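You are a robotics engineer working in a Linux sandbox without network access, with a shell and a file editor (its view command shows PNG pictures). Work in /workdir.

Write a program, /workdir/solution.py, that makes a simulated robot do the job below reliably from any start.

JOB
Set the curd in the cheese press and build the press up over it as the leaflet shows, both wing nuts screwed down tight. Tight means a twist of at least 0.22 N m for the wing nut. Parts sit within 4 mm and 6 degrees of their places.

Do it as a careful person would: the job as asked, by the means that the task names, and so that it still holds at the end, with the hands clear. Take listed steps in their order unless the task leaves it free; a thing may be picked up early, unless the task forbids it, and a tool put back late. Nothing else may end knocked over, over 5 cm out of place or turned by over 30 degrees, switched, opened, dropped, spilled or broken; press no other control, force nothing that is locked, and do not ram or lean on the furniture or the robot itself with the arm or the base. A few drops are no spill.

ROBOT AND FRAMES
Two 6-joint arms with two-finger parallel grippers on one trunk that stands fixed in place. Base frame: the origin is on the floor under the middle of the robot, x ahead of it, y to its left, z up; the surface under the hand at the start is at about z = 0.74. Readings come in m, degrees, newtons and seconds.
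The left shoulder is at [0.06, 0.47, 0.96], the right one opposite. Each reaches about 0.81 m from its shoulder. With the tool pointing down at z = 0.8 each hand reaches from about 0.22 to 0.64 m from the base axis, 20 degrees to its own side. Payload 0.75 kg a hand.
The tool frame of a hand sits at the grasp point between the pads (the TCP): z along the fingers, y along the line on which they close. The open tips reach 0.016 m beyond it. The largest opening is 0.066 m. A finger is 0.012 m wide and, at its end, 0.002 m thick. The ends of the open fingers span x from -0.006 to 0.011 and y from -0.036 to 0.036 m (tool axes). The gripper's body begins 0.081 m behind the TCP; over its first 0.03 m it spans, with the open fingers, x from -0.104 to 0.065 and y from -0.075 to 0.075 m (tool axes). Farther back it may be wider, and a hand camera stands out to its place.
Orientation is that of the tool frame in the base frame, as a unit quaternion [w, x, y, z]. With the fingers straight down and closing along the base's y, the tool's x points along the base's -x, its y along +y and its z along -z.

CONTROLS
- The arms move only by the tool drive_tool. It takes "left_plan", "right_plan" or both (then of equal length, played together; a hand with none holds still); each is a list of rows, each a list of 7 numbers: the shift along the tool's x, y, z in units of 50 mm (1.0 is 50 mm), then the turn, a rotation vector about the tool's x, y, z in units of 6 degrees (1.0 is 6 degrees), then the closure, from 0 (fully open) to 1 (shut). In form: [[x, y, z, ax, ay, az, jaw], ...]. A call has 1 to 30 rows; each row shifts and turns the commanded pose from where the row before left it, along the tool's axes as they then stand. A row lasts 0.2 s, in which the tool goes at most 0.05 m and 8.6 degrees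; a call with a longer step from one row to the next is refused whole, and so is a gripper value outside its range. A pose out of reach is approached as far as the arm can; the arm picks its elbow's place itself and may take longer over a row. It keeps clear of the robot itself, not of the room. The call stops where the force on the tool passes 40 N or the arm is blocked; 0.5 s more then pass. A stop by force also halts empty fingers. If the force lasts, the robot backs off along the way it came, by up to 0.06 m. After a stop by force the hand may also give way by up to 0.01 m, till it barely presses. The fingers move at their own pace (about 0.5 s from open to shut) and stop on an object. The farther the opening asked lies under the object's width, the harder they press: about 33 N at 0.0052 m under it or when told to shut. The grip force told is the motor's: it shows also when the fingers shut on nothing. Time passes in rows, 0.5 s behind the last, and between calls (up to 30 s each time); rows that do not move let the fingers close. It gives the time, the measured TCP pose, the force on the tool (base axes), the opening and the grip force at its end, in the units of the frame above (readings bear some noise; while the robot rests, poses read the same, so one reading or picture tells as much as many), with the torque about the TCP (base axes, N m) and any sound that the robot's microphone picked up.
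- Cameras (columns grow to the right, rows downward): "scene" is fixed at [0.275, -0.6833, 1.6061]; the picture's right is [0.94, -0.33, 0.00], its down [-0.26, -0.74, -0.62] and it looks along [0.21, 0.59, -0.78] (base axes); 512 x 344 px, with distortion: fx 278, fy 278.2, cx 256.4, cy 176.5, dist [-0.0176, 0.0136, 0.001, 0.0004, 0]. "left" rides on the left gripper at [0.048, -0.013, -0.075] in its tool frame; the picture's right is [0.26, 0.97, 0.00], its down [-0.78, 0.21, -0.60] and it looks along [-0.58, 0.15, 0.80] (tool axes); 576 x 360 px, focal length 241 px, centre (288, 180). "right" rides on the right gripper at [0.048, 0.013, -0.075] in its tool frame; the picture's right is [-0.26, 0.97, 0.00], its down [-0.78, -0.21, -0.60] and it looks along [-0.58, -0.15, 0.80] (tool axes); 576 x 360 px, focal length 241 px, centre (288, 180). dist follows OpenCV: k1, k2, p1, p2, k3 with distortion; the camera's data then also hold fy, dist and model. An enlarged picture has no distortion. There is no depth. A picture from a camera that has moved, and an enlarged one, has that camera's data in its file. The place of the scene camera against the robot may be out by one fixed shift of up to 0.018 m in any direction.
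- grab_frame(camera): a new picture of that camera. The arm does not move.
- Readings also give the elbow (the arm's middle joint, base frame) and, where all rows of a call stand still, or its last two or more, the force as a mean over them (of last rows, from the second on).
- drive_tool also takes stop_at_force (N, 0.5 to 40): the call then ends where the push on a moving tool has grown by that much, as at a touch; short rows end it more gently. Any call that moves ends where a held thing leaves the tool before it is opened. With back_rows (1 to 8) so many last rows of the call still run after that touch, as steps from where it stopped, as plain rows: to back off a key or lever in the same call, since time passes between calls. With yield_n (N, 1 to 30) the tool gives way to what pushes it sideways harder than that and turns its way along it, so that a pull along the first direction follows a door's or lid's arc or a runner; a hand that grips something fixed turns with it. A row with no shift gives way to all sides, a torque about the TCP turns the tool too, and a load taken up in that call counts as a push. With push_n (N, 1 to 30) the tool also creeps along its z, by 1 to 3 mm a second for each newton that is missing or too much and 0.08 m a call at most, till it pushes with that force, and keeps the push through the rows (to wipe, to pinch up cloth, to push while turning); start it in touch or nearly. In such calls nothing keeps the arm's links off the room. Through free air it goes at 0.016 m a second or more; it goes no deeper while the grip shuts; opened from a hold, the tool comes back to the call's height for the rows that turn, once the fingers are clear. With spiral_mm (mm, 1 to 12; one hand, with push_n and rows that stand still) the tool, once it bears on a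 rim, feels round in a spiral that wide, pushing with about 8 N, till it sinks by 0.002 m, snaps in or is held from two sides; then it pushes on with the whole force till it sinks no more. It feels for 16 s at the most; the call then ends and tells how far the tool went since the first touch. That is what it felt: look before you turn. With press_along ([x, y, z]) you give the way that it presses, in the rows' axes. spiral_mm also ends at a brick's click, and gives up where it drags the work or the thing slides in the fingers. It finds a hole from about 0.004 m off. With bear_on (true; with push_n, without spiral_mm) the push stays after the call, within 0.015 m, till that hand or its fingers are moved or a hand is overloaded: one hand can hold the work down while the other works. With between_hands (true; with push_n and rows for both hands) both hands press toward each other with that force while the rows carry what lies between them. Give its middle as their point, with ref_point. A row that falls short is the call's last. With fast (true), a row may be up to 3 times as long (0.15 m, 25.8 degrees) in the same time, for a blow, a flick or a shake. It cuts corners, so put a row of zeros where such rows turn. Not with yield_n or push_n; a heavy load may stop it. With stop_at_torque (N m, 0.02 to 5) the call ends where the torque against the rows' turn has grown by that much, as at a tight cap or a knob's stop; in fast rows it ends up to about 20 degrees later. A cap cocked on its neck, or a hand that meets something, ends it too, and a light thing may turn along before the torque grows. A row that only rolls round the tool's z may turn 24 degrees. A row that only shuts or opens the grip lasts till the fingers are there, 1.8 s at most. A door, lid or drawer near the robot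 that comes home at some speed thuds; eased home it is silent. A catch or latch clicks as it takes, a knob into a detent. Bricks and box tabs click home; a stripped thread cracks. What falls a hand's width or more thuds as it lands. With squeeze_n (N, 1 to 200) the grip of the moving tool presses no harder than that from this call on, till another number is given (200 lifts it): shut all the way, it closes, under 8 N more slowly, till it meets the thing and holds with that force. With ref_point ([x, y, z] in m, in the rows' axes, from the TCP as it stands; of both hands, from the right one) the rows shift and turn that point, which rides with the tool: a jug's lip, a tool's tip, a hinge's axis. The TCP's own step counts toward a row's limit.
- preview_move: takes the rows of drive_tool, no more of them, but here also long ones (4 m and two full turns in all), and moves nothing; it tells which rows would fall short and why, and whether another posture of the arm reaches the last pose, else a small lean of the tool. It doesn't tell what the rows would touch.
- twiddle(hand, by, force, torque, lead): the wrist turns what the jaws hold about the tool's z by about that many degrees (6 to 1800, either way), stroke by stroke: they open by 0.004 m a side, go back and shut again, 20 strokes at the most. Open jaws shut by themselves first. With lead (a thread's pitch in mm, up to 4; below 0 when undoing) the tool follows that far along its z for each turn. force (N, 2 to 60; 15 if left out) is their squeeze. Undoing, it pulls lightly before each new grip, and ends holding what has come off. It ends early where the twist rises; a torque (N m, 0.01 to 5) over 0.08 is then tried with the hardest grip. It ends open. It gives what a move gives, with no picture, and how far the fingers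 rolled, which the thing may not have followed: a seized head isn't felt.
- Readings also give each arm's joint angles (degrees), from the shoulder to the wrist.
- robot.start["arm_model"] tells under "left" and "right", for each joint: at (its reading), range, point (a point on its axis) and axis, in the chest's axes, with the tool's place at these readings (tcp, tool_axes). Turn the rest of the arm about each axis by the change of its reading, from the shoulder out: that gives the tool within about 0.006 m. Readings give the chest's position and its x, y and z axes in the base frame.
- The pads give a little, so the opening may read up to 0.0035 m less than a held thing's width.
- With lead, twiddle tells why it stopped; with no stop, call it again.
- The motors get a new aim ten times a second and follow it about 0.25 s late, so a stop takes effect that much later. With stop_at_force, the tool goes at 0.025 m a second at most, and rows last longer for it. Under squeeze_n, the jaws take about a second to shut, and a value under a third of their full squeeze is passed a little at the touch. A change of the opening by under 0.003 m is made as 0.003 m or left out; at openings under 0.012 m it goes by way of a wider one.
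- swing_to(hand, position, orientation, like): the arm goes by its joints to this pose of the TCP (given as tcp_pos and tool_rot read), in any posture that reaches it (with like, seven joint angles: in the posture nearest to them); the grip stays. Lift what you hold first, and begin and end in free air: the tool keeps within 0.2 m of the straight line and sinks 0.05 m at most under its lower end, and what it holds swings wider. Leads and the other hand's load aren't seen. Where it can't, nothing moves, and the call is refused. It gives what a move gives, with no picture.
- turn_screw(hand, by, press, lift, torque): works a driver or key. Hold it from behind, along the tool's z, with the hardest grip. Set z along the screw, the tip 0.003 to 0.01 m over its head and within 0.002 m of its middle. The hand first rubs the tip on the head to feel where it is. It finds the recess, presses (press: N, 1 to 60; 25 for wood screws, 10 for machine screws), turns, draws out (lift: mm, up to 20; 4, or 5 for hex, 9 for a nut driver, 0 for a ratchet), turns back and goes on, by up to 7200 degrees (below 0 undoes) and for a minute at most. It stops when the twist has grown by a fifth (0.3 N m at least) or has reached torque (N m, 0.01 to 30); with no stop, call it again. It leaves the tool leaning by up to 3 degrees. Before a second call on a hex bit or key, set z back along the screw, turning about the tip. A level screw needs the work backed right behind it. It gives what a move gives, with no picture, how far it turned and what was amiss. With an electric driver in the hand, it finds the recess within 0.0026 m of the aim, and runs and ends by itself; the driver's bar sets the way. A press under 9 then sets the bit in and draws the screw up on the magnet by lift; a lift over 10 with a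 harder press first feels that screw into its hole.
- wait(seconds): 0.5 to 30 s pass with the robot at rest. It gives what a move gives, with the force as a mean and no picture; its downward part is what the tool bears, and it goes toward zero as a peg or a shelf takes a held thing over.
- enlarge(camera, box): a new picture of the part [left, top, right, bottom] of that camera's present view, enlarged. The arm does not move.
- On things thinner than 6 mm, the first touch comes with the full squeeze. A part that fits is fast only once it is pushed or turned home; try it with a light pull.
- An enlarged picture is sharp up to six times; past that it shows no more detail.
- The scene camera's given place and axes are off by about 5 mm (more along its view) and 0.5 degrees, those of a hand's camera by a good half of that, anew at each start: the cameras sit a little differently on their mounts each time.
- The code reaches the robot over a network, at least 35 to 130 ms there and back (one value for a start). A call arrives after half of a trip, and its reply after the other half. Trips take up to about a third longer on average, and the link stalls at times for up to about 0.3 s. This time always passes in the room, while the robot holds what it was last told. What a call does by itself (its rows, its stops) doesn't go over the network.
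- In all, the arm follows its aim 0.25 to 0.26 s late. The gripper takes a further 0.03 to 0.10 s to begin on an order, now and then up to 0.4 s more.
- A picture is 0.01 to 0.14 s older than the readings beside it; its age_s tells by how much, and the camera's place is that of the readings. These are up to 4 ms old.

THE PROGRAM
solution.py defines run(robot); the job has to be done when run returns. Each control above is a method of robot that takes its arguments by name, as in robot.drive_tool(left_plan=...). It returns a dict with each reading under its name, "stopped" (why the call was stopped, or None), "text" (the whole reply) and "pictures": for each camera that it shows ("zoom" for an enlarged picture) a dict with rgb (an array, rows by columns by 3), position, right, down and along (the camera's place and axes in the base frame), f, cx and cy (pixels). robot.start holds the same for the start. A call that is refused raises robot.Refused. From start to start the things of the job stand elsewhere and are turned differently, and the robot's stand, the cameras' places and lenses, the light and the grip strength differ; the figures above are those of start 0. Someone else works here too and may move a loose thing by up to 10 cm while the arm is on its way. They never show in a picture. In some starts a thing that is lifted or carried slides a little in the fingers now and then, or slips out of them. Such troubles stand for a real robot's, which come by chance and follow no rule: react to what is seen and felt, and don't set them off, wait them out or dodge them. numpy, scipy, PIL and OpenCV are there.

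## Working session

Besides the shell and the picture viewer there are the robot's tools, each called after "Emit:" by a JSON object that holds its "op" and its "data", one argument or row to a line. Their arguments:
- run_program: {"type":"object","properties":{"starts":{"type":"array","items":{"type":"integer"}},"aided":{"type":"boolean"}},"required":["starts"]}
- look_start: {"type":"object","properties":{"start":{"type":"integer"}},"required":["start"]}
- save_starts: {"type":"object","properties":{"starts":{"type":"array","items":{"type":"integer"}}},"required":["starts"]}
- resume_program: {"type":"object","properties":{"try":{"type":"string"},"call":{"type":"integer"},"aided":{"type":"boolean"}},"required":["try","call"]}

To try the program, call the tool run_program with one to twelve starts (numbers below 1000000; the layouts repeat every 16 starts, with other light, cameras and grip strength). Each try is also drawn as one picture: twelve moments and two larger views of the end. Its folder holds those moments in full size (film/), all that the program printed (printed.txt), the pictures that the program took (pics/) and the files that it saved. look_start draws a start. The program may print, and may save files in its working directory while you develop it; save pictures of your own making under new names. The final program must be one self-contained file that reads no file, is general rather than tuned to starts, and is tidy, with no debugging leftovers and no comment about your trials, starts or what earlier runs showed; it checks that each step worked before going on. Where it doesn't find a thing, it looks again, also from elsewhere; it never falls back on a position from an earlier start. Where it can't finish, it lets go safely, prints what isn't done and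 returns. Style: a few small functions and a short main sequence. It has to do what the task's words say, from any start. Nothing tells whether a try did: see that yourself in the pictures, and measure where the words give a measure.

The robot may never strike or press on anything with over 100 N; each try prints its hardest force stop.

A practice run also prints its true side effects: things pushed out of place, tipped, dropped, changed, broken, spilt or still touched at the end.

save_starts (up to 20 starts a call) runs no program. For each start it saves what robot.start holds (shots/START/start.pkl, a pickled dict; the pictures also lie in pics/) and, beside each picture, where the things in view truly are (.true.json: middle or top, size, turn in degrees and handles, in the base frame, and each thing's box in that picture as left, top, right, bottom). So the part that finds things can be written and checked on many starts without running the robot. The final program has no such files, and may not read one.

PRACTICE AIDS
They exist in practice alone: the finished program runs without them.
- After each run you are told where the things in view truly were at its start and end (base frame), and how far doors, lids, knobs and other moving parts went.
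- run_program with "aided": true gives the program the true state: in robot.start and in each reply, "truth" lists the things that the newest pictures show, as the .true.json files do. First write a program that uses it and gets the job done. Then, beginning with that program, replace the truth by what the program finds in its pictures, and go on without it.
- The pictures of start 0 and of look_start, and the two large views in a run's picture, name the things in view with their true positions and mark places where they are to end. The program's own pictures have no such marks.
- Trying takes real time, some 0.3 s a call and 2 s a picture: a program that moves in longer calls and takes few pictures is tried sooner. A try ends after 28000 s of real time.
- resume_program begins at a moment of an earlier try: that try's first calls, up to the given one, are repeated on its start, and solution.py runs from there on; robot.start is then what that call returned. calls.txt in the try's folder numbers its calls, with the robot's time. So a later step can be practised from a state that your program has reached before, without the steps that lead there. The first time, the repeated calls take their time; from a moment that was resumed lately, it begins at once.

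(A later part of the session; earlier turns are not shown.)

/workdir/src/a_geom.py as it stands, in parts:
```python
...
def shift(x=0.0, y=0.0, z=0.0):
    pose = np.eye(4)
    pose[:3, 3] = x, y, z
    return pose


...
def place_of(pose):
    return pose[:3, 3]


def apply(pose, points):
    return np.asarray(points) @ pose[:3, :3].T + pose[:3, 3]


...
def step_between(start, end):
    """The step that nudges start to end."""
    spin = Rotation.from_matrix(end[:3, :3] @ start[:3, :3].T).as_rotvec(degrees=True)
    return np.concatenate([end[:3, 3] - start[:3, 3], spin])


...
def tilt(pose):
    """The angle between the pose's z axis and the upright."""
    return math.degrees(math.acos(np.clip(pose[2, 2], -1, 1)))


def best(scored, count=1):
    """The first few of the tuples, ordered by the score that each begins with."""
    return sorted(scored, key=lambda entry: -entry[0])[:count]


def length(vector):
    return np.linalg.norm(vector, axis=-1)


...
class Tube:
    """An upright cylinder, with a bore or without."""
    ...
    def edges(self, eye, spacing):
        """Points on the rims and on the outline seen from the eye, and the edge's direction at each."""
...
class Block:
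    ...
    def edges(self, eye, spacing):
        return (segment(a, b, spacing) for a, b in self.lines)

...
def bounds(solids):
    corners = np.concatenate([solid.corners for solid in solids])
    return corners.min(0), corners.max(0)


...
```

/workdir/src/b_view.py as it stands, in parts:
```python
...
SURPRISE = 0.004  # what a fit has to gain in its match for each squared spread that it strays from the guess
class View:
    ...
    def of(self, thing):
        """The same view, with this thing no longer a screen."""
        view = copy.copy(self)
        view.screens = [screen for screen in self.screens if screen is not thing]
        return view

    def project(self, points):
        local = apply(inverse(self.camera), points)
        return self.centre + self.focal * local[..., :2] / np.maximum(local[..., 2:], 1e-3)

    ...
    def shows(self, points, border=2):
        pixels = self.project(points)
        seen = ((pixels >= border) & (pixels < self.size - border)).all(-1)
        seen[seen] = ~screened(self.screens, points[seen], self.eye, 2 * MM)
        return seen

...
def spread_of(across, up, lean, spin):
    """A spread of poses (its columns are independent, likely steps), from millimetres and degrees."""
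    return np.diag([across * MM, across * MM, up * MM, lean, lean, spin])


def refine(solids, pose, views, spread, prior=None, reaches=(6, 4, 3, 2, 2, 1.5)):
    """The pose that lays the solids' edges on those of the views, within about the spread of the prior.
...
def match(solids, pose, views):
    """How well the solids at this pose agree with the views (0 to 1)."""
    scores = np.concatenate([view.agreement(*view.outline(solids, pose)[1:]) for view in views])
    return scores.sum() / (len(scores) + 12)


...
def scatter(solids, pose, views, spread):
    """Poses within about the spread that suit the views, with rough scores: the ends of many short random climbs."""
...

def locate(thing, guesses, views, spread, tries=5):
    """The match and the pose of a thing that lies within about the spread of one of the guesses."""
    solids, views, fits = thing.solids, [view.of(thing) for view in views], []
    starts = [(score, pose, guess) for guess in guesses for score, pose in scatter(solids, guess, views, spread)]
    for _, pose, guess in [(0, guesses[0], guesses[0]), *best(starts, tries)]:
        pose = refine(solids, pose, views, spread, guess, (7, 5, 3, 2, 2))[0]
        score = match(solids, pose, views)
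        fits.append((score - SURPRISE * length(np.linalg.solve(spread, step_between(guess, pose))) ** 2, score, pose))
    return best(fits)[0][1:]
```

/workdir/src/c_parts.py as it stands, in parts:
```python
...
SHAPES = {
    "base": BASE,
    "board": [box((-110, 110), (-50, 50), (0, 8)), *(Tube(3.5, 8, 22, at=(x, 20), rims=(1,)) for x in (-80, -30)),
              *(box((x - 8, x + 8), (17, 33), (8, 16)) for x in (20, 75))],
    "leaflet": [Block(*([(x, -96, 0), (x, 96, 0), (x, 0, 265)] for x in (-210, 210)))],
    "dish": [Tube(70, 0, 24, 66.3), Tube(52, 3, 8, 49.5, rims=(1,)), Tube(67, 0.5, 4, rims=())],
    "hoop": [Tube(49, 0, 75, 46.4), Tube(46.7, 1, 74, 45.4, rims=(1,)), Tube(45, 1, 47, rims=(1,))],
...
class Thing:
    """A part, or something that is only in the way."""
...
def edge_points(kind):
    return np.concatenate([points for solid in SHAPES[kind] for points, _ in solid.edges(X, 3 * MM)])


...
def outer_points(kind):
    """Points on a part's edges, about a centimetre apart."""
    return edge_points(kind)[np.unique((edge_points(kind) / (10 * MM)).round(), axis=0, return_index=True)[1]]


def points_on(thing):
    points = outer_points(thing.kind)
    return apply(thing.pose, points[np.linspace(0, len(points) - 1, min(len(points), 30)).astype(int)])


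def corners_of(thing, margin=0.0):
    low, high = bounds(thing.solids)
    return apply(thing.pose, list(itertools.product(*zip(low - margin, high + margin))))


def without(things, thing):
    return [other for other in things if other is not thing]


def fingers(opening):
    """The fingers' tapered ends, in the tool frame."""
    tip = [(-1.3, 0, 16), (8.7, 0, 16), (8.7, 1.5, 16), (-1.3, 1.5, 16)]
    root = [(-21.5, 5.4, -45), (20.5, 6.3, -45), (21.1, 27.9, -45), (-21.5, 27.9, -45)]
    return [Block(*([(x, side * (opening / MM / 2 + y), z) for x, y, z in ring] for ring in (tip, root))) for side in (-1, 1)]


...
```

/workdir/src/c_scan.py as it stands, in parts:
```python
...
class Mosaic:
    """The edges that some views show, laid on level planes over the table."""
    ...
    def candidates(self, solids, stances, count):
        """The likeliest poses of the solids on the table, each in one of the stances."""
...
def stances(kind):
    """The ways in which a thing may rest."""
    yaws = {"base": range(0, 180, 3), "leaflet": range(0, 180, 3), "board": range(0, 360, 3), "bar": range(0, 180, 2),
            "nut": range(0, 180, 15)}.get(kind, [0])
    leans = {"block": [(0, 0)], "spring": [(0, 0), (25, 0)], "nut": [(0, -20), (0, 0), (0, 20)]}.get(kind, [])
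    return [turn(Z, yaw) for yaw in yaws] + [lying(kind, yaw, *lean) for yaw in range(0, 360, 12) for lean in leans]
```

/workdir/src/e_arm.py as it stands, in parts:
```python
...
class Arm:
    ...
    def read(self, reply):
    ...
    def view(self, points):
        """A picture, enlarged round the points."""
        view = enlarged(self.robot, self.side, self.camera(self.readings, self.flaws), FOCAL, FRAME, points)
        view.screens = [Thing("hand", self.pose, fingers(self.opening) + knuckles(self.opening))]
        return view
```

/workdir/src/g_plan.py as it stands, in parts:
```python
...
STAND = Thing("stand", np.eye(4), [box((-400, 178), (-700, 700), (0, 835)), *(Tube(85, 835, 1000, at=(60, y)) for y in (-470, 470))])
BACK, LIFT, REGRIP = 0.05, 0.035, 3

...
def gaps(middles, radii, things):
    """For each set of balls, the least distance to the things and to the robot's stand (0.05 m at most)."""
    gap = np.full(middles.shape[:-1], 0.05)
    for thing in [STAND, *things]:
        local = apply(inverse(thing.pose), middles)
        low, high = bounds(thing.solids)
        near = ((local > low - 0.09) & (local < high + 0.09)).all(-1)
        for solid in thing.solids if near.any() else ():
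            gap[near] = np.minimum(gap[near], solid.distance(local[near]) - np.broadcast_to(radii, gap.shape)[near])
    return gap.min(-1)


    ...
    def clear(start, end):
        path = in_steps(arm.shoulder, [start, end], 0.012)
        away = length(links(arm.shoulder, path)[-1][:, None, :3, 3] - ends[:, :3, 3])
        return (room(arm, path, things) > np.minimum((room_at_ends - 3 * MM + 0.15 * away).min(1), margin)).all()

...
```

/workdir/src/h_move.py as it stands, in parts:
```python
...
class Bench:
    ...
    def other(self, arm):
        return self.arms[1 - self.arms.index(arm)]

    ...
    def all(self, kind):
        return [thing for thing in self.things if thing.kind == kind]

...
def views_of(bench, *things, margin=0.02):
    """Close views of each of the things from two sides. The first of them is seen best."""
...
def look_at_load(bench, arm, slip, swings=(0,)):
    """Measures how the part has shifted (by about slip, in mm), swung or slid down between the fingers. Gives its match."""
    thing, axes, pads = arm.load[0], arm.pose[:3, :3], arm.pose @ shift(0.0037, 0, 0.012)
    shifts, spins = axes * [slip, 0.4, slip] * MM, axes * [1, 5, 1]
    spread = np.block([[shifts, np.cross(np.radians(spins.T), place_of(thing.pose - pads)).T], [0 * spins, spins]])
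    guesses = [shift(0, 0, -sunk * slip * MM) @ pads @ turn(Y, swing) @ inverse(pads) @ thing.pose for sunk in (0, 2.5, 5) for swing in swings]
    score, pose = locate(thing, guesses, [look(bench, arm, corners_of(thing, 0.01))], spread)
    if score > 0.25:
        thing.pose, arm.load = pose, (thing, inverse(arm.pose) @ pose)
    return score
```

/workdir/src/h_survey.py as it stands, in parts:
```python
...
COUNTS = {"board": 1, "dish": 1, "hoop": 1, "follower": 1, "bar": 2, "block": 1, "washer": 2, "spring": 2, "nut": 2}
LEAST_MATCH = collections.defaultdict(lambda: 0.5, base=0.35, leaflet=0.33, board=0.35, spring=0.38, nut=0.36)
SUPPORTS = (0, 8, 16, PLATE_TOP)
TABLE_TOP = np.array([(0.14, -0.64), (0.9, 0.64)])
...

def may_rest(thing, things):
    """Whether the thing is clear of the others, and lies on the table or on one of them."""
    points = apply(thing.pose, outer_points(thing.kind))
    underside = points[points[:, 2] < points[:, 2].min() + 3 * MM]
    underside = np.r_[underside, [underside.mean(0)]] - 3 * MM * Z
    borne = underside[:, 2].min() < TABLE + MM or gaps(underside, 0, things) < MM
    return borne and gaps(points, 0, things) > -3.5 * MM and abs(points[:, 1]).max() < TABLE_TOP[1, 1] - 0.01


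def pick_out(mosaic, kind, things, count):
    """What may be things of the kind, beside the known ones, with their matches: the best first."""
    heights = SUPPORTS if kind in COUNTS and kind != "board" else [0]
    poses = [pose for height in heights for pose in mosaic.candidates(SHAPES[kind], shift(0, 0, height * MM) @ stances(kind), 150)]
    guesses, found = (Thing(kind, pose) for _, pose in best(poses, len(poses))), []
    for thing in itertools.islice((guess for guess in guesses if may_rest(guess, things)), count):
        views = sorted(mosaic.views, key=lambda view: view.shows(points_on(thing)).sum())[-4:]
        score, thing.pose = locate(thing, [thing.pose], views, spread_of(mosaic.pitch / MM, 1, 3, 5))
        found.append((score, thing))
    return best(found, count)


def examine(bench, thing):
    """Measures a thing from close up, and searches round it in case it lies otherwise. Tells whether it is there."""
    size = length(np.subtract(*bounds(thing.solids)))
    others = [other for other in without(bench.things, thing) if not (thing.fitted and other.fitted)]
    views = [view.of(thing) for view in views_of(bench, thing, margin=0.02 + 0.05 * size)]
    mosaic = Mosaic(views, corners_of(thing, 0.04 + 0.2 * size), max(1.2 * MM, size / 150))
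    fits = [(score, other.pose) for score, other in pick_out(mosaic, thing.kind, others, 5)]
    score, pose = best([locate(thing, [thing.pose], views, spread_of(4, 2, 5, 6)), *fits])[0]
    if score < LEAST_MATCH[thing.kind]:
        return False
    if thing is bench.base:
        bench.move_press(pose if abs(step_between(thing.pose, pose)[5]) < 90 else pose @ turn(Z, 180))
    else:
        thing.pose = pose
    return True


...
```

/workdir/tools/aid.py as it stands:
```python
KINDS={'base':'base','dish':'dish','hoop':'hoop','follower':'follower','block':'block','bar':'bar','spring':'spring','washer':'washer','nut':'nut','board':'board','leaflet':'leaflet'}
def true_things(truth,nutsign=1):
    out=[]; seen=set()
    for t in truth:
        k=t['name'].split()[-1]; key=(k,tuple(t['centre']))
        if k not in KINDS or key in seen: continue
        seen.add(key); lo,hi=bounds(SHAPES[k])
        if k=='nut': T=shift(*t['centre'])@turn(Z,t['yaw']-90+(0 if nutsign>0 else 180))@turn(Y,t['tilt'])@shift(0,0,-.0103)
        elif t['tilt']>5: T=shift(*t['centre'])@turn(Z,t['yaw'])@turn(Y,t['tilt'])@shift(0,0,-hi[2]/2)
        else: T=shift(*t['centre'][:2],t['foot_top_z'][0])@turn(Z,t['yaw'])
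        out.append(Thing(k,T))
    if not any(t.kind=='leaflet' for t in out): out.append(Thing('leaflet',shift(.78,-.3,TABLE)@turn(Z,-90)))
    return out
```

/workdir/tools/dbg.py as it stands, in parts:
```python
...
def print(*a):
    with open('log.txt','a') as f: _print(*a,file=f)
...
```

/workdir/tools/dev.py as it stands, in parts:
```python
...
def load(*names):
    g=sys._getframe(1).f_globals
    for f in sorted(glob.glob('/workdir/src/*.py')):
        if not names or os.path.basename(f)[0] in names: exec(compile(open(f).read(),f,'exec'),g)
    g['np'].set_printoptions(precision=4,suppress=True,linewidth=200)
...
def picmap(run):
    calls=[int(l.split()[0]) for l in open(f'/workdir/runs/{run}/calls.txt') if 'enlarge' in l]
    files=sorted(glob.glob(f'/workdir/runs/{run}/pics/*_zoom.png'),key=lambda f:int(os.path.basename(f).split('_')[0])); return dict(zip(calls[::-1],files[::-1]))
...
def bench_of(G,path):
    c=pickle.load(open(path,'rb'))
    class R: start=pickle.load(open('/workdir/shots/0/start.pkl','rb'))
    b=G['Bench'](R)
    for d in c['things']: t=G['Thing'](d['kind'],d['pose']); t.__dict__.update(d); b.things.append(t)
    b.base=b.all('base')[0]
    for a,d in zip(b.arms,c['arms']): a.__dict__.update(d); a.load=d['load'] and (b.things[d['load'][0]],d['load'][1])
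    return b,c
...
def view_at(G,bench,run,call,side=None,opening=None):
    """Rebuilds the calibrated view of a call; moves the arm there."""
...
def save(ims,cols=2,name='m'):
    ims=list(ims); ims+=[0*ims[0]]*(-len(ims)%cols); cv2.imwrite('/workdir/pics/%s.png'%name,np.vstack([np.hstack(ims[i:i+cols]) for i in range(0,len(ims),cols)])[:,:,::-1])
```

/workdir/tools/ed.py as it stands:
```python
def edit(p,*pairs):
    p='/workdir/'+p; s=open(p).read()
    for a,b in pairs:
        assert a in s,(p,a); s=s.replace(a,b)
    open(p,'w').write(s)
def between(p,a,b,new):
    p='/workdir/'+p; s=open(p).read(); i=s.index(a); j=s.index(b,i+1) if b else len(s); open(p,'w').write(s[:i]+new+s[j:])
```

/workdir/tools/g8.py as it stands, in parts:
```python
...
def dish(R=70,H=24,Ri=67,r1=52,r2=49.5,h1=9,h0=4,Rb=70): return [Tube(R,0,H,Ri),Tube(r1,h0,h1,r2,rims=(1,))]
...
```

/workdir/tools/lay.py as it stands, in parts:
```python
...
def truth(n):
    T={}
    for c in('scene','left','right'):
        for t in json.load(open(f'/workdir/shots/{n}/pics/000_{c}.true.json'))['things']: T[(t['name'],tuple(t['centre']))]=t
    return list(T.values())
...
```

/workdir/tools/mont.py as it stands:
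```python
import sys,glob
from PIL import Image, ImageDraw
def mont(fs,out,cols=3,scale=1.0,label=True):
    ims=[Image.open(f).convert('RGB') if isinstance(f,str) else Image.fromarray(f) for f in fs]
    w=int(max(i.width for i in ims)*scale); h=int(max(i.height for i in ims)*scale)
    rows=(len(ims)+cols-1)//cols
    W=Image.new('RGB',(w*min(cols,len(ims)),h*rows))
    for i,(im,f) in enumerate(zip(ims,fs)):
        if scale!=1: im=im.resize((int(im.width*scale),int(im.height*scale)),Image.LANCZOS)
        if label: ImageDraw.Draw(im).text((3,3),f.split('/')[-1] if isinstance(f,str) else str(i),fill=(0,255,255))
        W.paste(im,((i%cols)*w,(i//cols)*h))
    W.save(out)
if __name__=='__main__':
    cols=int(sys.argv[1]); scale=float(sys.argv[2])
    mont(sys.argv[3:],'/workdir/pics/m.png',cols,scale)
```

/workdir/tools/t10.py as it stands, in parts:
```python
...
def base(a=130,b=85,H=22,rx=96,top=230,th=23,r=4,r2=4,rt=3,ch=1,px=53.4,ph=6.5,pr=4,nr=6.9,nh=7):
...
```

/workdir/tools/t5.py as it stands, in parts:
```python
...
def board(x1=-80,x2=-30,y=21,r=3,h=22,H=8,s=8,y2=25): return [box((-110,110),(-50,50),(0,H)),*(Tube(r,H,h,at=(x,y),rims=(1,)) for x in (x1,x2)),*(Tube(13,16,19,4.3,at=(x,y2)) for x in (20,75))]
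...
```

View /workdir/pics/m.png

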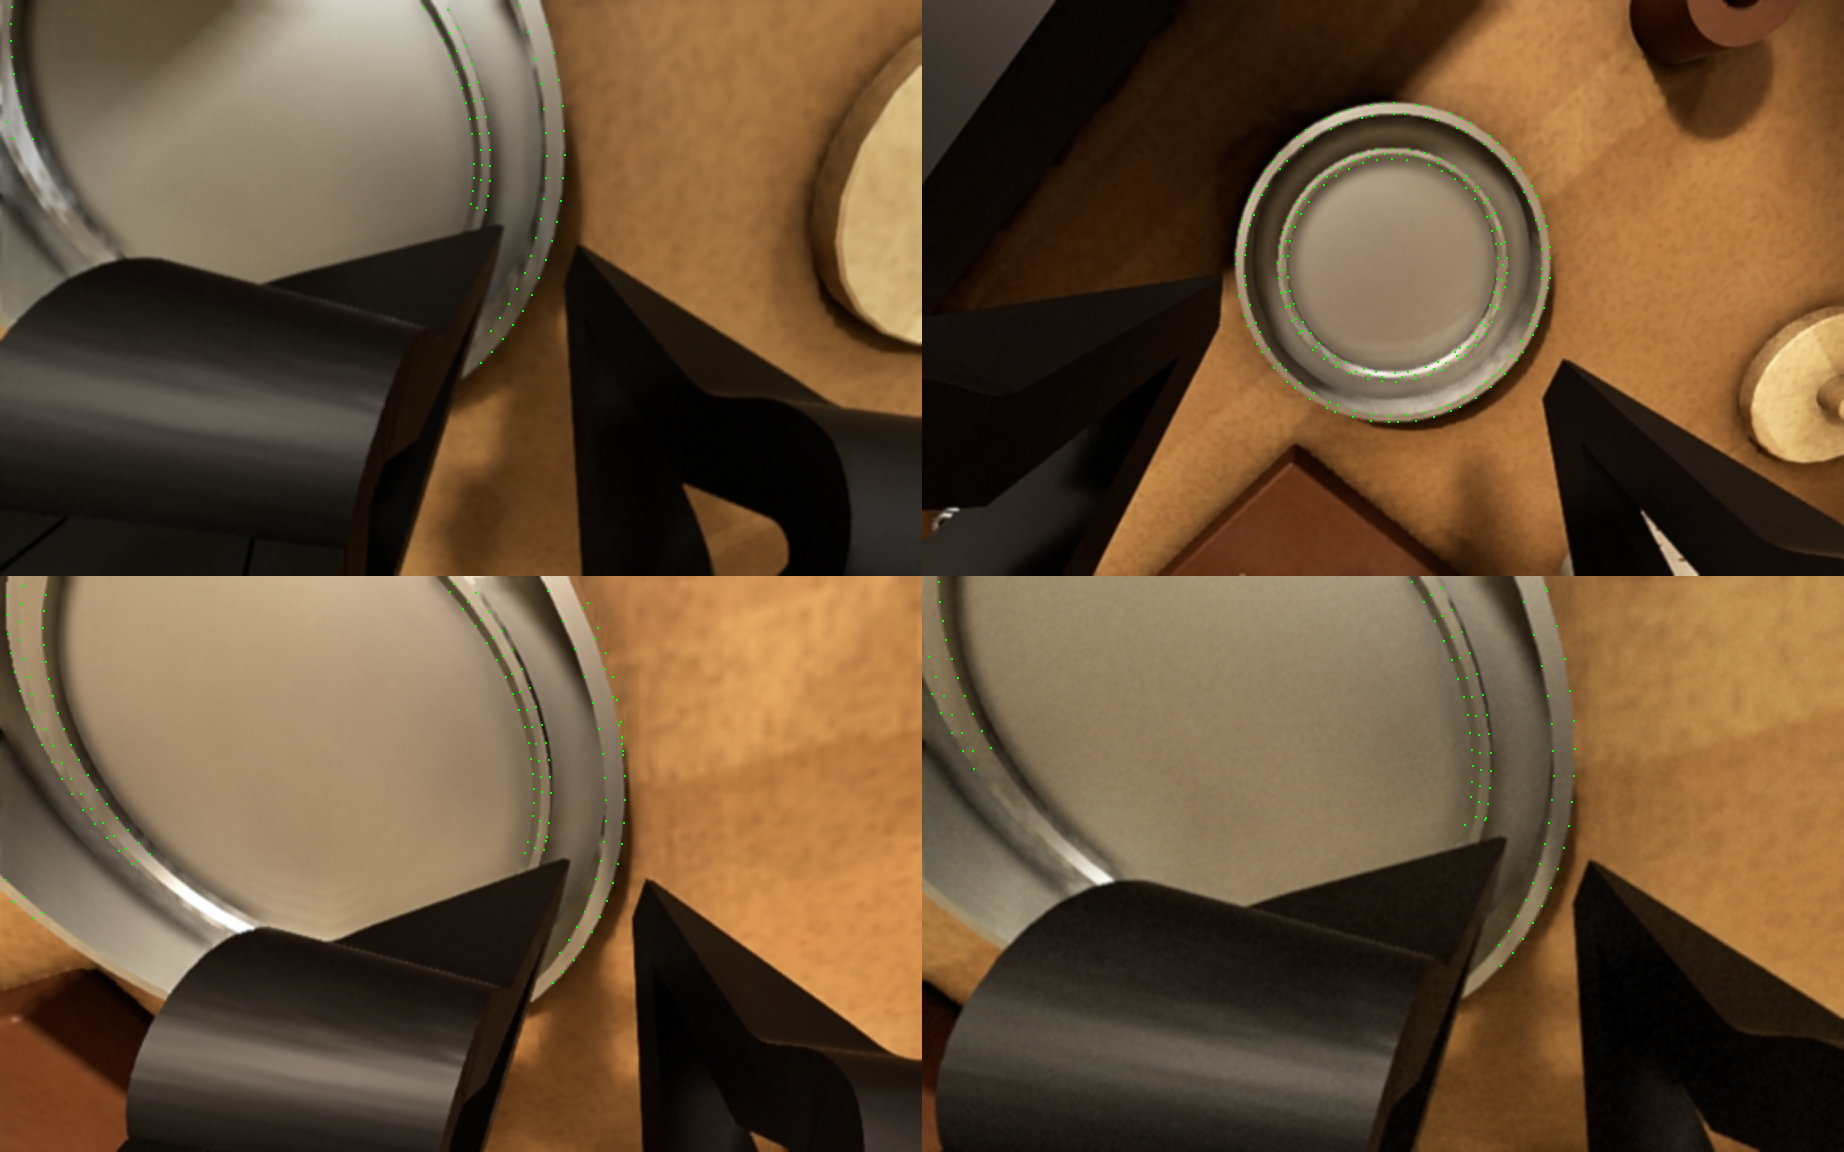

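```bash
cd /workdir && python3 - <<'EOF'
import sys; sys.path.insert(0,'tools')
from ed import *
edit('src/c_parts.py',('Tube(52, 3, 8, 49.5, rims=(1,)), Tube(67','Tube(54, 3, 9, 51.9, rims=(1,)), Tube(52.2, 3, 6.9, 49.9, rims=(1,)), Tube(67'),
 ('PALM = ','# Edges that help to tell a part from other things, though not to measure it.\nMARKS = {"spring": [Tube(8.9, z, z + 0.01, rims=(1,)) for z in range(6, 36, 4)]}\nPALM = '),
 ("for solid in SHAPES[kind] for points, _ in solid.edges(X, 3 * MM)])","for solid in SHAPES[kind] for eye in (X, Y) for points, _ in solid.edges(eye, 3 * MM)])"),
 ("def corners_of(","def middle_of(thing):\n    return apply(thing.pose, np.mean(bounds(thing.solids), axis=0))\n\n\ndef corners_of("))
between('src/b_view.py','def locate',None,'')
open('src/b_view.py','a').close(); s=open('src/b_view.py').read().rstrip()+'\n'; open('src/b_view.py','w').write(s)
edit('src/c_parts.py',('def fingers(opening):','''def locate(thing, guesses, views, spread, tries=5):
    """The match and the pose of a thing that lies within about the spread of one of the guesses, most likely the first."""
    solids, views, fits = thing.solids, [view.of(thing) for view in views], []
    starts = [(score, pose, index) for index, guess in enumerate(guesses) for score, pose in scatter(solids, guess, views, spread)]
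    for _, pose, index in [(0, guesses[0], 0), *best(starts, tries)]:
        pose = refine(solids, pose, views, spread, guesses[index], (7, 5, 3, 2, 2))[0]
        strays = length(np.linalg.solve(spread, step_between(guesses[index], pose))) ** 2 + 5 * (index > 0)
        fits.append((match(solids, pose, views) - SURPRISE * strays, pose))
    pose = best(fits)[0][1]
    return match(solids + MARKS.get(thing.kind, []), pose, views), pose


def fingers(opening):'''))
edit('src/g_plan.py',('''"""For each set of balls, the least distance to the things and to the robot's stand (0.05 m at most)."""
    gap = np.full(middles.shape[:-1], 0.05)''','''"""For each set of balls, the least distance to the things, the robot's stand and the table's ends (0.05 m at most)."""
    gap = np.minimum(TABLE_END - abs(middles[..., 1]) - radii, 0.05)'''),
 ("BACK, LIFT, REGRIP = 0.05, 0.035, 3","TABLE_END, BACK, LIFT, REGRIP = 0.635, 0.05, 0.035, 3"))
between('src/h_survey.py','def may_rest','    if score < LEAST_MATCH[thing.kind]:','''def may_rest(thing, things):
    """Whether the thing is clear of the others, and lies on the table or on one of them."""
    points = apply(thing.pose, outer_points(thing.kind))
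    underside = points[points[:, 2] < points[:, 2].min() + 3 * MM]
    underside = np.r_[underside, [underside.mean(0)]] - 3 * MM * Z
    borne = underside[:, 2].min() < TABLE + MM or gaps(underside, 0, things) < MM
    apart = all(length(middle_of(thing) - middle_of(other)) > 12 * MM for other in things)
    return borne and apart and gaps(points, 0, things) > -3.5 * MM


def pick_out(mosaic, kind, things, count):
    """What may be things of the kind, beside the known ones, with their matches: the best first."""
    heights, solids = SUPPORTS if kind in COUNTS and kind != "board" else [0], SHAPES[kind] + MARKS.get(kind, [])
    poses = [pose for height in heights for pose in mosaic.candidates(solids, shift(0, 0, height * MM) @ stances(kind), 150)]
    guesses, found = (Thing(kind, pose) for _, pose in best(poses, len(poses))), []
    for thing in itertools.islice((guess for guess in guesses if may_rest(guess, things)), count):
        shares, views = zip(*best([(view.shows(points_on(thing)).mean(), view) for view in mosaic.views], 4))
        score, thing.pose = locate(thing, [thing.pose], views, spread_of(mosaic.pitch / MM, 1, 3, 5), 2)
        found.append((score * min(shares[0] / 0.7, 1) * may_rest(thing, things), thing))
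    return best(found, count)


def examine(bench, thing):
    """Measures a thing from close up, and searches round it in case it lies otherwise. Tells whether it is there."""
    size = length(np.subtract(*bounds(thing.solids)))
    others = [other for other in without(bench.things, thing) if not (thing.fitted and other.fitted)]
    views = [view.of(thing) for view in views_of(bench, thing, margin=0.02 + 0.05 * size)]
    mosaic = Mosaic(views, corners_of(thing, 0.04 + 0.2 * size), max(1.2 * MM, size / 150))
    fits = [(score, other.pose) for score, other in pick_out(mosaic, thing.kind, others, 5)]
    fits.append(locate(thing, [thing.pose], views, spread_of(4, 2, 5, 6)))
    score, pose = max(fits, key=lambda fit: fit[0] - 3 * max(length(place_of(fit[1] - thing.pose)) - size, 0))
''')
edit('src/h_move.py',("for sunk in (0, 2.5, 5) for swing in swings]","\n               for sunk in (0, 2.5, 5) for swing in swings]"),("thing.pose \n","thing.pose\n"))
EOF
cat > tools/h6.py <<'EOF'
# survey benchmark on saved tiles
from dev import *
load()
import re
for run in sys.argv[1].split(','):
    log=open(f'runs/{run}/log.txt').read(); n=int(run.split('start')[1])%16
    c0=int(re.findall(r'calibrated right.*call (\d+)',log)[0]); c1=int(re.findall(r'examined board.*call (\d+)',log)[0])
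    b,c=bench_of(globals(),sorted(glob.glob(f'runs/{run}/ck*step0*'))[0]); allthings=b.things; b.things=[t for t in allthings if t.kind in('base','leaflet')]
    calls=sorted(k for k in picmap(run) if c0<k<=c1)[2:20]
    views=[view_at(globals(),b,run,k,None,.066)[0] for k in calls]
    T={}
    for f in glob.glob(f'shots/{n}/pics/*.true.json'):
        d=json.load(open(f)); d=d if isinstance(d,list) else d.get('things',d)
        for t in d: T[tuple(t['centre'])]=t['name'].split()[-1]
    bt=[np.array(k) for k,v in T.items() if v=='base'][0]; d=(bt-place_of(b.base.pose))*[1,1,0]
    t0=time.time(); m=Mosaic(views,TABLE_TOP,2*MM); print(run,'mosaic %.0fs'%(time.time()-t0))
    for kind in COUNTS:
        t0=time.time()
        if kind in sys.argv[2].split(','):
            r=pick_out(m,kind,b.things,14)
            err=lambda t:min([length((middle_of(t)+d-k)[:2])*1e3 for k,v in T.items() if v==kind]+[999])
            print(' ',kind,' '.join('%.2f%s'%(s,'*%.0f'%tilt(t.pose) if err(t)<9 else '') for s,t in r),'%.0fs'%(time.time()-t0),flush=True)
        for t in allthings:
            if t.kind==kind and kind not in('spring',):
                b.things.append(t)
                for v in views: v.screens.append(t)
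EOF
OMP_NUM_THREADS=1 python3 tools/h6.py 028_start1,028_start5 washer,spring,nut & OMP_NUM_THREADS=1 python3 tools/h6.py 028_start6 board,dish,hoop,follower,bar,block,washer,spring,nut > /tmp/o6; wait; cat /tmp/o6
```

```text
028_start1 mosaic 1s
  washer 0.79*0 0.76*0 0.30 0.28 0.21 0.17 0.11 0.01 0.00*0 0.00*0 0.00 0.00 0.00*0 0.00 3s
  spring 0.54 0.30 0.29 0.25 0.23 0.20 0.17 0.17 0.16 0.15 0.15 0.14 0.11 0.08 9s
  nut 0.58*87 0.53*90 0.32 0.31 0.26 0.25 0.21 0.19 0.19 0.18 0.17 0.16 0.11 0.00 8s
028_start5 mosaic 1s
  washer 0.81*0 0.71*0 0.42 0.33 0.31 0.30 0.20 0.00*0 0.00*0 0.00*0 0.00*0 0.00 0.00 0.00 3s
  spring 0.35*2 0.34 0.33 0.32 0.30 0.23 0.22 0.22 0.21 0.21 0.21 0.16 0.14 0.00 8s
  nut 0.63*89 0.53*88 0.38 0.34 0.30 0.29 0.29 0.27 0.26 0.23 0.18 0.14 0.13 0.00 8s
028_start6 mosaic 1s
  board 0.62*0 0.40 0.35 0.32 0.31 0.27 0.23 0.23 0.22 0.19 0.18 0.17 0.11 0.10 7s
  dish 0.81*0 0.27 0.24 0.23 0.21 0.20 0.20 0.19 0.18 0.16 0.15 0.12 0.11 0.00 5s
  hoop 0.78*0 0.59*5 0.48 0.46 0.44 0.43 0.43 0.42 0.41 0.41 0.40 0.38 0.37 0.36 5s
  follower 0.78*1 0.40 0.27 0.24 0.24 0.23 0.22 0.22 0.19 0.16 0.16 0.12 0.12 0.00 4s
  bar 0.80*1 0.79*1 0.58 0.56 0.48 0.47 0.47 0.38 0.28 0.23 0.20 0.17 0.00 0.00 9s
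  block 0.66*0 0.37 0.36 0.31 0.30 0.28 0.25 0.24 0.22 0.19 0.18 0.17 0.14 0.11 5s
  washer 0.81*0 0.77*0 0.50*0 0.33 0.33 0.29 0.29 0.21 0.17*1 0.00 0.00*0 0.00 0.00 0.00 2s
  spring 0.42 0.38 0.31 0.29 0.27 0.27 0.25 0.22 0.21 0.21 0.16 0.14 0.13 0.03 5s
  nut 0.66*88 0.38 0.36 0.36 0.32*90 0.32 0.31 0.31 0.28 0.20 0.12 0.00 0.00 0.00 7s
```

```bash
cd /workdir && cat > tools/sv.py <<'EOF'
from dev import *
load()
import re
def setup(run):
    log=open(f'runs/{run}/log.txt').read(); n=int(run.split('start')[1])%16
    c0=int(re.findall(r'calibrated right.*call (\d+)',log)[0]); c1=int(re.findall(r'examined board.*call (\d+)',log)[0])
    b,c=bench_of(globals(),sorted(glob.glob(f'runs/{run}/ck*step0*'))[0]); b.things=[t for t in b.things if t.kind not in('spring',)]
    views=[view_at(globals(),b,run,k,None,.066)[0] for k in sorted(k for k in picmap(run) if c0<k<=c1)[2:20]]
    T={}
    for f in glob.glob(f'shots/{n}/pics/*.true.json'):
        d=json.load(open(f)); d=d if isinstance(d,list) else d.get('things',d)
        for t in d: T[tuple(t['centre'])]=t['name'].split()[-1]
    bt=[np.array(k) for k,v in T.items() if v=='base'][0]; d=(bt-place_of(b.base.pose))*[1,1,0]
    return b,views,[(v,np.array(k)-d) for k,v in T.items()]
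EOF
cat > tools/h7.py <<'EOF'
from sv import *
ims=[]
S={'028_start1':[(539,-59),(521,-22)],'028_start5':None,'028_start6':None}
for run in S:
    b,views,T=setup(run); sp=[p for k,p in T if k=='spring']; print(run,np.round(sp,3))
    m=Mosaic(views,TABLE_TOP,2*MM); r=pick_out(m,'spring',b.things,14); print([('%.2f'%s,(middle_of(t)*1e3).round().tolist(),round(tilt(t.pose))) for s,t in r[:5]])
    if S[run]: sp=[np.array([x*1e-3,y*1e-3,.76]) for x,y in S[run]]
    for p in sp:
        t=Thing('spring',shift(*p[:2],TABLE)); vs=[v for _,v in best([(v.shows(points_on(t)).mean(),v) for v in views],4)]
        s,P=locate(t,[t.pose],vs,spread_of(2,1,3,5)); print('   true %.2f'%s,'plain %.2f'%match(t.solids,P,vs),[round(v.shows(points_on(t)).mean(),2) for v in vs],'scan rank',[k for k,(sc,q) in enumerate(m.candidates(SHAPES['spring']+MARKS['spring'],stances('spring'),300)) if length(middle_of(Thing('spring',q))-p)<.012][:2],[k for k,(sc,q) in enumerate(m.candidates(SHAPES['spring'],stances('spring'),300)) if length(middle_of(Thing('spring',q))-p)<.012][:2],[k for k,(sc,q) in enumerate(m.candidates(SHAPES['spring'],stances('spring')[:1],300)) if length(middle_of(Thing('spring',q))-p)<.012][:2])
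        for v in vs:
            u=v.project(p); ims.append(cv2.resize(cv2.getRectSubPix(np.clip(v.colours,0,255).astype(np.uint8),(70,70),tuple(map(float,u))),None,fx=3,fy=3,interpolation=cv2.INTER_CUBIC))
save(ims,8)
EOF
OMP_NUM_THREADS=1 python3 tools/h7.py
```

```text
028_start1 [[ 0.538 -0.059  0.76 ]
 [ 0.521 -0.022  0.76 ]]
[('0.53', [812.0, 425.0, 756.0], 65), ('0.30', [807.0, 196.0, 756.0], 64), ('0.29', [227.0, -167.0, 772.0], 64), ('0.23', [840.0, 361.0, 755.0], 67), ('0.20', [834.0, 286.0, 756.0], 64)]
   true 0.30 plain 0.41 [np.float64(1.0), np.float64(1.0), np.float64(1.0), np.float64(1.0)] scan rank [37] [15] [1]
   true 0.34 plain 0.48 [np.float64(1.0), np.float64(1.0), np.float64(1.0), np.float64(0.9)] scan rank [46] [13] [0]
028_start5 [[ 0.241  0.005  0.76 ]
 [ 0.552 -0.265  0.76 ]]
[('0.35', [555.0, -265.0, 760.0], 2), ('0.34', [491.0, -352.0, 776.0], 1), ('0.30', [860.0, -506.0, 757.0], 63), ('0.29', [554.0, -412.0, 768.0], 4), ('0.26', [552.0, -404.0, 781.0], 64)]
   true 0.36 plain 0.37 [np.float64(0.33), np.float64(0.03), np.float64(0.0), np.float64(0.0)] scan rank [38, 43] [78] [130]
   true 0.41 plain 0.59 [np.float64(1.0), np.float64(1.0), np.float64(1.0), np.float64(0.87)] scan rank [6] [1] [0]
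028_start6 [[ 0.418 -0.377  0.768]]
[('0.38', [549.0, 91.0, 760.0], 3), ('0.31', [545.0, -255.0, 764.0], 64), ('0.27', [216.0, 45.0, 765.0], 90), ('0.27', [856.0, 559.0, 756.0], 64), ('0.23', [529.0, -414.0, 763.0], 65)]
   true 0.38 plain 0.39 [np.float64(0.73), np.float64(0.73), np.float64(0.53), np.float64(0.0)] scan rank [] [] [1]
```

View /workdir/pics/m.png

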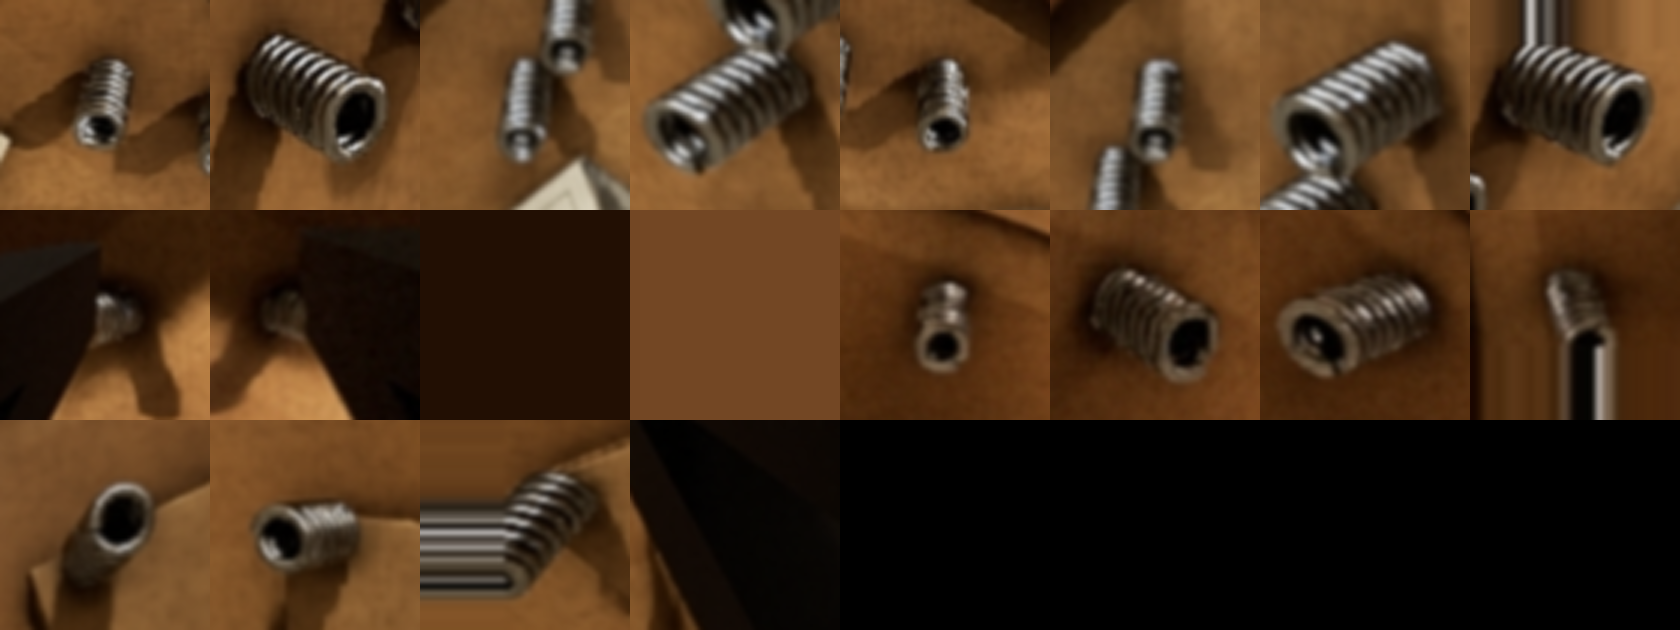

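```bash
cd /workdir && cat > tools/h8.py <<'EOF'
from sv import *
ims=[]; RIB=MARKS['spring']; MARKS.clear()
for run in sys.argv[1].split(','):
    b,_,T=setup(run); log=open(f'runs/{run}/log.txt').read()
    end=int(re.findall(r'PLAN dish.*call (\d+)',log)[0]); sp=[p for k,p in T if k=='spring']+[np.array([.549,.091,.76])]*(run[-1]=='6')
    for ok,pos,call in re.findall(r'examined spring (\w+) \[(.*?)\].*call (\d+)',log):
        call=int(call)
        if call>end: break
        p=np.array(pos.split(),float)*1e-3+TABLE*Z; cs=sorted(k for k in picmap(run) if k<=call)[-2:]
        vs=[view_at(globals(),b,run,k,None,.066)[0] for k in cs]
        m=Mosaic(vs,corners_of(Thing('spring',shift(*p)),.06),1.2*MM); s,t=pick_out(m,'spring',b.things,6)[0]
        true=min(length((middle_of(t)-q)[:2]) for q in sp)<.01
        print(run,call,ok,'TRUE' if true else '    ','plain %.2f'%s,'ribs only %.2f'%match(RIB,t.pose,vs),'both %.2f'%match(RIB+t.solids,t.pose,vs),'tilt %.0f'%tilt(t.pose),flush=True)
EOF
OMP_NUM_THREADS=1 python3 tools/h8.py 028_start1,028_start5 & OMP_NUM_THREADS=1 python3 tools/h8.py 028_start6 > /tmp/o6; wait; cat /tmp/o6
```

```text
028_start1 158 False      plain 0.25 ribs only 0.02 both 0.12 tilt 65
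028_start1 162 True TRUE plain 0.55 ribs only 0.53 both 0.54 tilt 1
028_start1 167 False      plain 0.27 ribs only 0.01 both 0.14 tilt 92
028_start1 172 False      plain 0.25 ribs only 0.05 both 0.14 tilt 66
028_start1 223 True      plain 0.25 ribs only 0.03 both 0.15 tilt 63
028_start5 160 True      plain 0.43 ribs only 0.05 both 0.21 tilt 91
028_start5 164 True      plain 0.29 ribs only 0.04 both 0.18 tilt 70
028_start6 171 True      plain 0.33 ribs only 0.30 both 0.32 tilt 2
028_start6 176 False      plain 0.39 ribs only -0.06 both 0.15 tilt 92
028_start6 180 False      plain 0.35 ribs only 0.06 both 0.19 tilt 88
028_start6 185 True      plain 0.37 ribs only 0.04 both 0.18 tilt 92
028_start6 190 False      plain 0.22 ribs only 0.05 both 0.14 tilt 91
028_start6 254 False      plain 0.37 ribs only -0.04 both 0.17 tilt 93
028_start6 258 False      plain 0.36 ribs only -0.05 both 0.15 tilt 67
028_start6 305 True      plain 0.37 ribs only -0.04 both 0.15 tilt 88
```

```bash
cd /workdir && grep -B3 "call 171" runs/028_start6/log.txt | cut -c1-200; python3 tools/mont.py 2 1.2 runs/028_start6/o001[5-9]_spring.jpg runs/028_start6/o002[0-2]_spring.jpg 2>&1 | tail -1; ls runs/028_start6/o00[12]*spring*
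```

```text
  examined washer True [ 492. -303.   15.] tilt 1 yaw -0 moved [ 0. 55. -1.] call 165
  o0 picked spring ['0.56(550,90,-0)', '0.44(505,-349,15)', '0.43(333,-429,17)', '0.42(233,52,25)', '0.38(557,-272,7)']
  o0 picked spring ['0.57(550,90,-0)', '0.15(563,49,8)', '0.10(496,59,32)', '0.09(496,50,32)', '0.05(509,59,32)']
  o20 spring match 0.50 step [ 0.68 -0.06  0.03 -0.06  0.06 -0.01] call 171
  examined spring True [550.  90.  -0.] tilt 2 yaw 0 moved [-0. -0.  0.] call 171
runs/028_start6/o0019_spring.jpg
runs/028_start6/o0020_spring.jpg
runs/028_start6/o0021_spring.jpg
runs/028_start6/o0022_spring.jpg
runs/028_start6/o0023_spring.jpg
runs/028_start6/o0024_spring.jpg
runs/028_start6/o0025_spring.jpg
runs/028_start6/o0026_spring.jpg
runs/028_start6/o0027_spring.jpg
runs/028_start6/o0028_spring.jpg
```

```bash
cd /workdir && cat tools/t7.py tools/fake.py tools/lay.py tools/t15.py; ls runs/*/survey.pkl runs/*/tiles.pkl 2>/dev/null
```

```text
from fake import *
load(); exec(open('aid.py').read())
U=np.array([1e3,1e3,1e3,1,1,1]); CALLS=[0]; ERROR=lambda a:np.eye(4); checkpoint=lambda *a,**k:None
class V:
    def __init__(s): s.screens=[]; s.camera=np.eye(4)
examine=lambda *a:1
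Arm.view=lambda s,p=None:V(); locate=lambda solids,guess,*a,**k:(1,guess)
_p=print; _take=take
def take(bench,arm,t,grip):
    global line
    line+='%s%d '%(arm.side[0].upper(),round(180-tilt(grip.pose))); og=arm.grip
    def gr(o,**k): robot.width=grip.width-.001 if o==0 else None; og(o,**k)
    arm.grip=gr; _take(bench,arm,t,grip); del arm.grip
for n in map(int,sys.argv[1:]):
    robot=Fake(n,globals()); bench=Bench(robot); t0=time.time(); line=f'{n}: '; print=lambda *a,**k:None
    play=lambda a:np.zeros(6)
    for arm in bench.arms:
        arm.drive([angles_for(arm.shoulder,shift(0,0,max(0,1.06-arm.pose[2,3]))@arm.pose)],.03); park(bench,arm)
    bench.things=true_things(truth(n)); bench.base=base=[t for t in bench.things if t.kind=='base'][0]
    for step in STEPS:
        c=[t for t in bench.things if t.kind==step.kind and not t.fitted]
        if not c: continue
        line+=step.kind+':'; robot.width=None
        try: fit_part(bench,step)
        except Trouble as e:
            line+='X(%s) '%str(e)[-12:]; c[0].fitted=True; c[0].pose=at_height(bench,step,step.foot)
            for arm in bench.arms: arm.load=None; arm.__dict__.pop('grip',None)
    _p(line,robot.calls,robot.rows,round(time.time()-t0),flush=True)
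# kinematic stand-in: no physics, no pictures
from dev import *
from lay import truth
class Fake:
    Refused=RuntimeError
    def __init__(s,n,G):
        s.G=G; s.start=pickle.load(open(f'/workdir/shots/{n%16}/start.pkl','rb')); s.r=dict(s.start); s.r['stopped']=None; s.r['text']=''; s.calls=0; s.rows=0; s.width=None; s.T={}
        for k in('left','right'):
            T=G['shift'](*s.r[k+'_tcp_pos']); T[:3,:3]=G['Rotation'].from_quat(np.roll(s.r[k+'_tool_rot'],-1)).as_matrix(); s.T[k]=T
    def drive_tool(s,left_plan=None,right_plan=None,**k):
        G=s.G; s.calls+=1
        for side,plan in(('left',left_plan),('right',right_plan)):
            if not plan: continue
            assert len(plan)<=30
            for r in plan:
                r=np.array(r,float); s.rows+=1
                assert np.linalg.norm(r[:3])<=1 and (np.linalg.norm(r[3:6])*6<=8.6 or (abs(r[5])<=4 and np.abs(r[3:5]).max()<1e-9)),r
                s.T[side]=s.T[side]@G['shift'](*r[:3]*.05)@G['turn'](r[3:6]*6,1)
            s.r[side+'_tcp_pos']=s.T[side][:3,3]; s.r[side+'_tool_rot']=np.roll(G['Rotation'].from_matrix(s.T[side][:3,:3]).as_quat(),1)
            s.r[side+'_opening']=max(.066*(1-r[6]),s.width or 0)
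        return dict(s.r)
from dev import *
load('a')
def truth(n):
    T={}
    for c in('scene','left','right'):
        for t in json.load(open(f'/workdir/shots/{n}/pics/000_{c}.true.json'))['things']: T[(t['name'],tuple(t['centre']))]=t
    return list(T.values())
if __name__=='__main__':
  ims=[]
  for n in range(16):
    im=np.full((300,480,3),255,np.uint8); P=lambda p:(int(240-p[1]*400),int(360-p[0]*400))
    for y in(.47,-.47): cv2.circle(im,P((.06,y)),int(.55*400),(180,220,180),1)
    for t in truth(n):
        T=shift(*t['centre'])@turn(Z,t['yaw']); a,b=np.array(t['size'][:2])/2; k=t['name'].split()[-1]
        col={'base':(150,0,0),'nut':(0,0,255),'spring':(255,0,255),'washer':(200,150,0),'board':(120,120,120),'leaflet':(0,160,0)}.get(k,(0,0,0))
        if k in('dish','hoop','follower','block','spring','washer'): cv2.circle(im,P(t['centre']),int(a*400),col,1)
        else: cv2.polylines(im,[np.array([P(apply(T,[x*a,y*b,0])) for x,y in((-1,-1),(1,-1),(1,1),(-1,1))])],True,col,1)
        if k=='base':
            for x in(-.096,.096): cv2.circle(im,P(apply(T,[x,0,0])),2,col,-1)
        if t['tilt'] not in(0,90) or (k=='nut' and t['centre'][2]>.75): print(n,t['name'],t['centre'],t['tilt'],t['foot_top_z'])
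    cv2.line(im,P((.2,.6)),P((.2,-.6)),(0,0,0)); cv2.putText(im,str(n),(5,30),0,.8,(0,0,0),2); ims.append(im)
  mont(ims,'/workdir/pics/m.png',4,label=False)
src=open('t7.py').read().replace("line+='X(%s) '","dbg(bench,step,c[0],e); line+='X(%s) '")
def dbg(bench,step,t,e):
    import traceback
    if 'no hand' not in str(e): _p([f.name for f in traceback.extract_tb(e.__traceback__)][1:],[(a.side,place_of(a.pose),a.angles.round(),room(a,a.angles[None],bench.around(a))) for a in bench.arms]); return
    G=GRIPS[t.kind]
    for arm in bench.arms:
        tools=(look_alikes(t.kind,t.pose)@np.array([g.pose for g in G])[:,None]); c=tool_costs(arm,tools,[[g.opening] for g in G],BACK,LIFT,[])
        for i,j in np.argwhere(np.isfinite(c))[:12]:
            q=angles_for(arm.shoulder,np.array([tools[i,j],tools[i,j]@shift(0,0,-BACK)])); m,r=arm_balls(arm,q,G[i].opening); out=[]
            for o in bench.things:
                d=np.array([gaps(m[:,k:k+1],r[k:k+1],[o]).min() for k in range(len(r))])
                if d.min()<.002: out.append((o.kind,round(d.min()*1e3),int(d.argmin()),len(r)))
            _p(arm.side,round(180-tilt(tools[i,j])),q[0].round(),out)
exec(src)
runs/024_start13/survey.pkl
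runs/024_start3/survey.pkl
runs/024_start5/survey.pkl
runs/024_start6/survey.pkl
runs/027_start16/tiles.pkl
runs/027_start18/tiles.pkl
runs/027_start20/tiles.pkl
runs/027_start23/tiles.pkl
runs/027_start24/tiles.pkl
runs/027_start28/tiles.pkl
runs/027_start30/tiles.pkl
runs/027_start31/tiles.pkl
```

```bash
cd /workdir && cat tools/aid.py; cd tools && python3 lay.py; python3 - <<'EOF'
from lay import *
import collections
for n in range(16):
    T=truth(n); c=collections.Counter(t['name'].split()[-1] for t in T); b=[t for t in T if 'base' in t['name']][0]
    print(n,b['centre'][:2],b['yaw'],{k:v-c[k] for k,v in dict(dish=1,hoop=1,follower=1,block=1,bar=2,spring=2,washer=2,nut=2,leaflet=1,board=1).items() if c[k]!=v})
EOF
```

```text
KINDS={'base':'base','dish':'dish','hoop':'hoop','follower':'follower','block':'block','bar':'bar','spring':'spring','washer':'washer','nut':'nut','board':'board','leaflet':'leaflet'}
def true_things(truth,nutsign=1):
    out=[]; seen=set()
    for t in truth:
        k=t['name'].split()[-1]; key=(k,tuple(t['centre']))
        if k not in KINDS or key in seen: continue
        seen.add(key); lo,hi=bounds(SHAPES[k])
        if k=='nut': T=shift(*t['centre'])@turn(Z,t['yaw']-90+(0 if nutsign>0 else 180))@turn(Y,t['tilt'])@shift(0,0,-.0103)
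        elif t['tilt']>5: T=shift(*t['centre'])@turn(Z,t['yaw'])@turn(Y,t['tilt'])@shift(0,0,-hi[2]/2)
        else: T=shift(*t['centre'][:2],t['foot_top_z'][0])@turn(Z,t['yaw'])
        out.append(Thing(k,T))
    if not any(t.kind=='leaflet' for t in out): out.append(Thing('leaflet',shift(.78,-.3,TABLE)@turn(Z,-90)))
    return out
1 wing nut [0.381, -0.299, 0.756] 90 [0.748, 0.765]
2 wing nut [0.366, -0.396, 0.747] 123 [0.735, 0.76]
5 wing nut [0.512, -0.189, 0.756] 90 [0.748, 0.765]
8 wing nut [0.482, -0.274, 0.756] 90 [0.748, 0.765]
9 wing nut [0.383, -0.396, 0.756] 90 [0.748, 0.765]
13 coil spring [0.445, -0.331, 0.757] 62 [0.737, 0.776]
15 wing nut [0.476, -0.315, 0.756] 90 [0.748, 0.765]
0 [0.425, -0.034] -95.0 {'leaflet': 1}
1 [0.392, -0.069] -86.0 {}
2 [0.456, -0.005] 98.0 {}
3 [0.393, 0.031] -93.0 {}
4 [0.37, 0.042] -92.0 {'leaflet': 1}
5 [0.424, 0.018] -88.0 {}
6 [0.422, -0.016] -88.0 {'spring': 1}
7 [0.465, 0.05] -90.0 {'nut': 1}
8 [0.435, 0.047] -91.0 {'leaflet': 1}
9 [0.358, -0.091] -97.0 {}
10 [0.364, 0.0] -111.0 {}
11 [0.356, -0.102] -23.0 {'spring': 1}
12 [0.548, 0.032] 7.0 {'spring': 1, 'leaflet': 1}
13 [0.382, -0.022] 92.0 {'nut': 1, 'leaflet': 1}
14 [0.461, 0.036] -18.0 {}
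15 [0.473, -0.001] -94.0 {}
```

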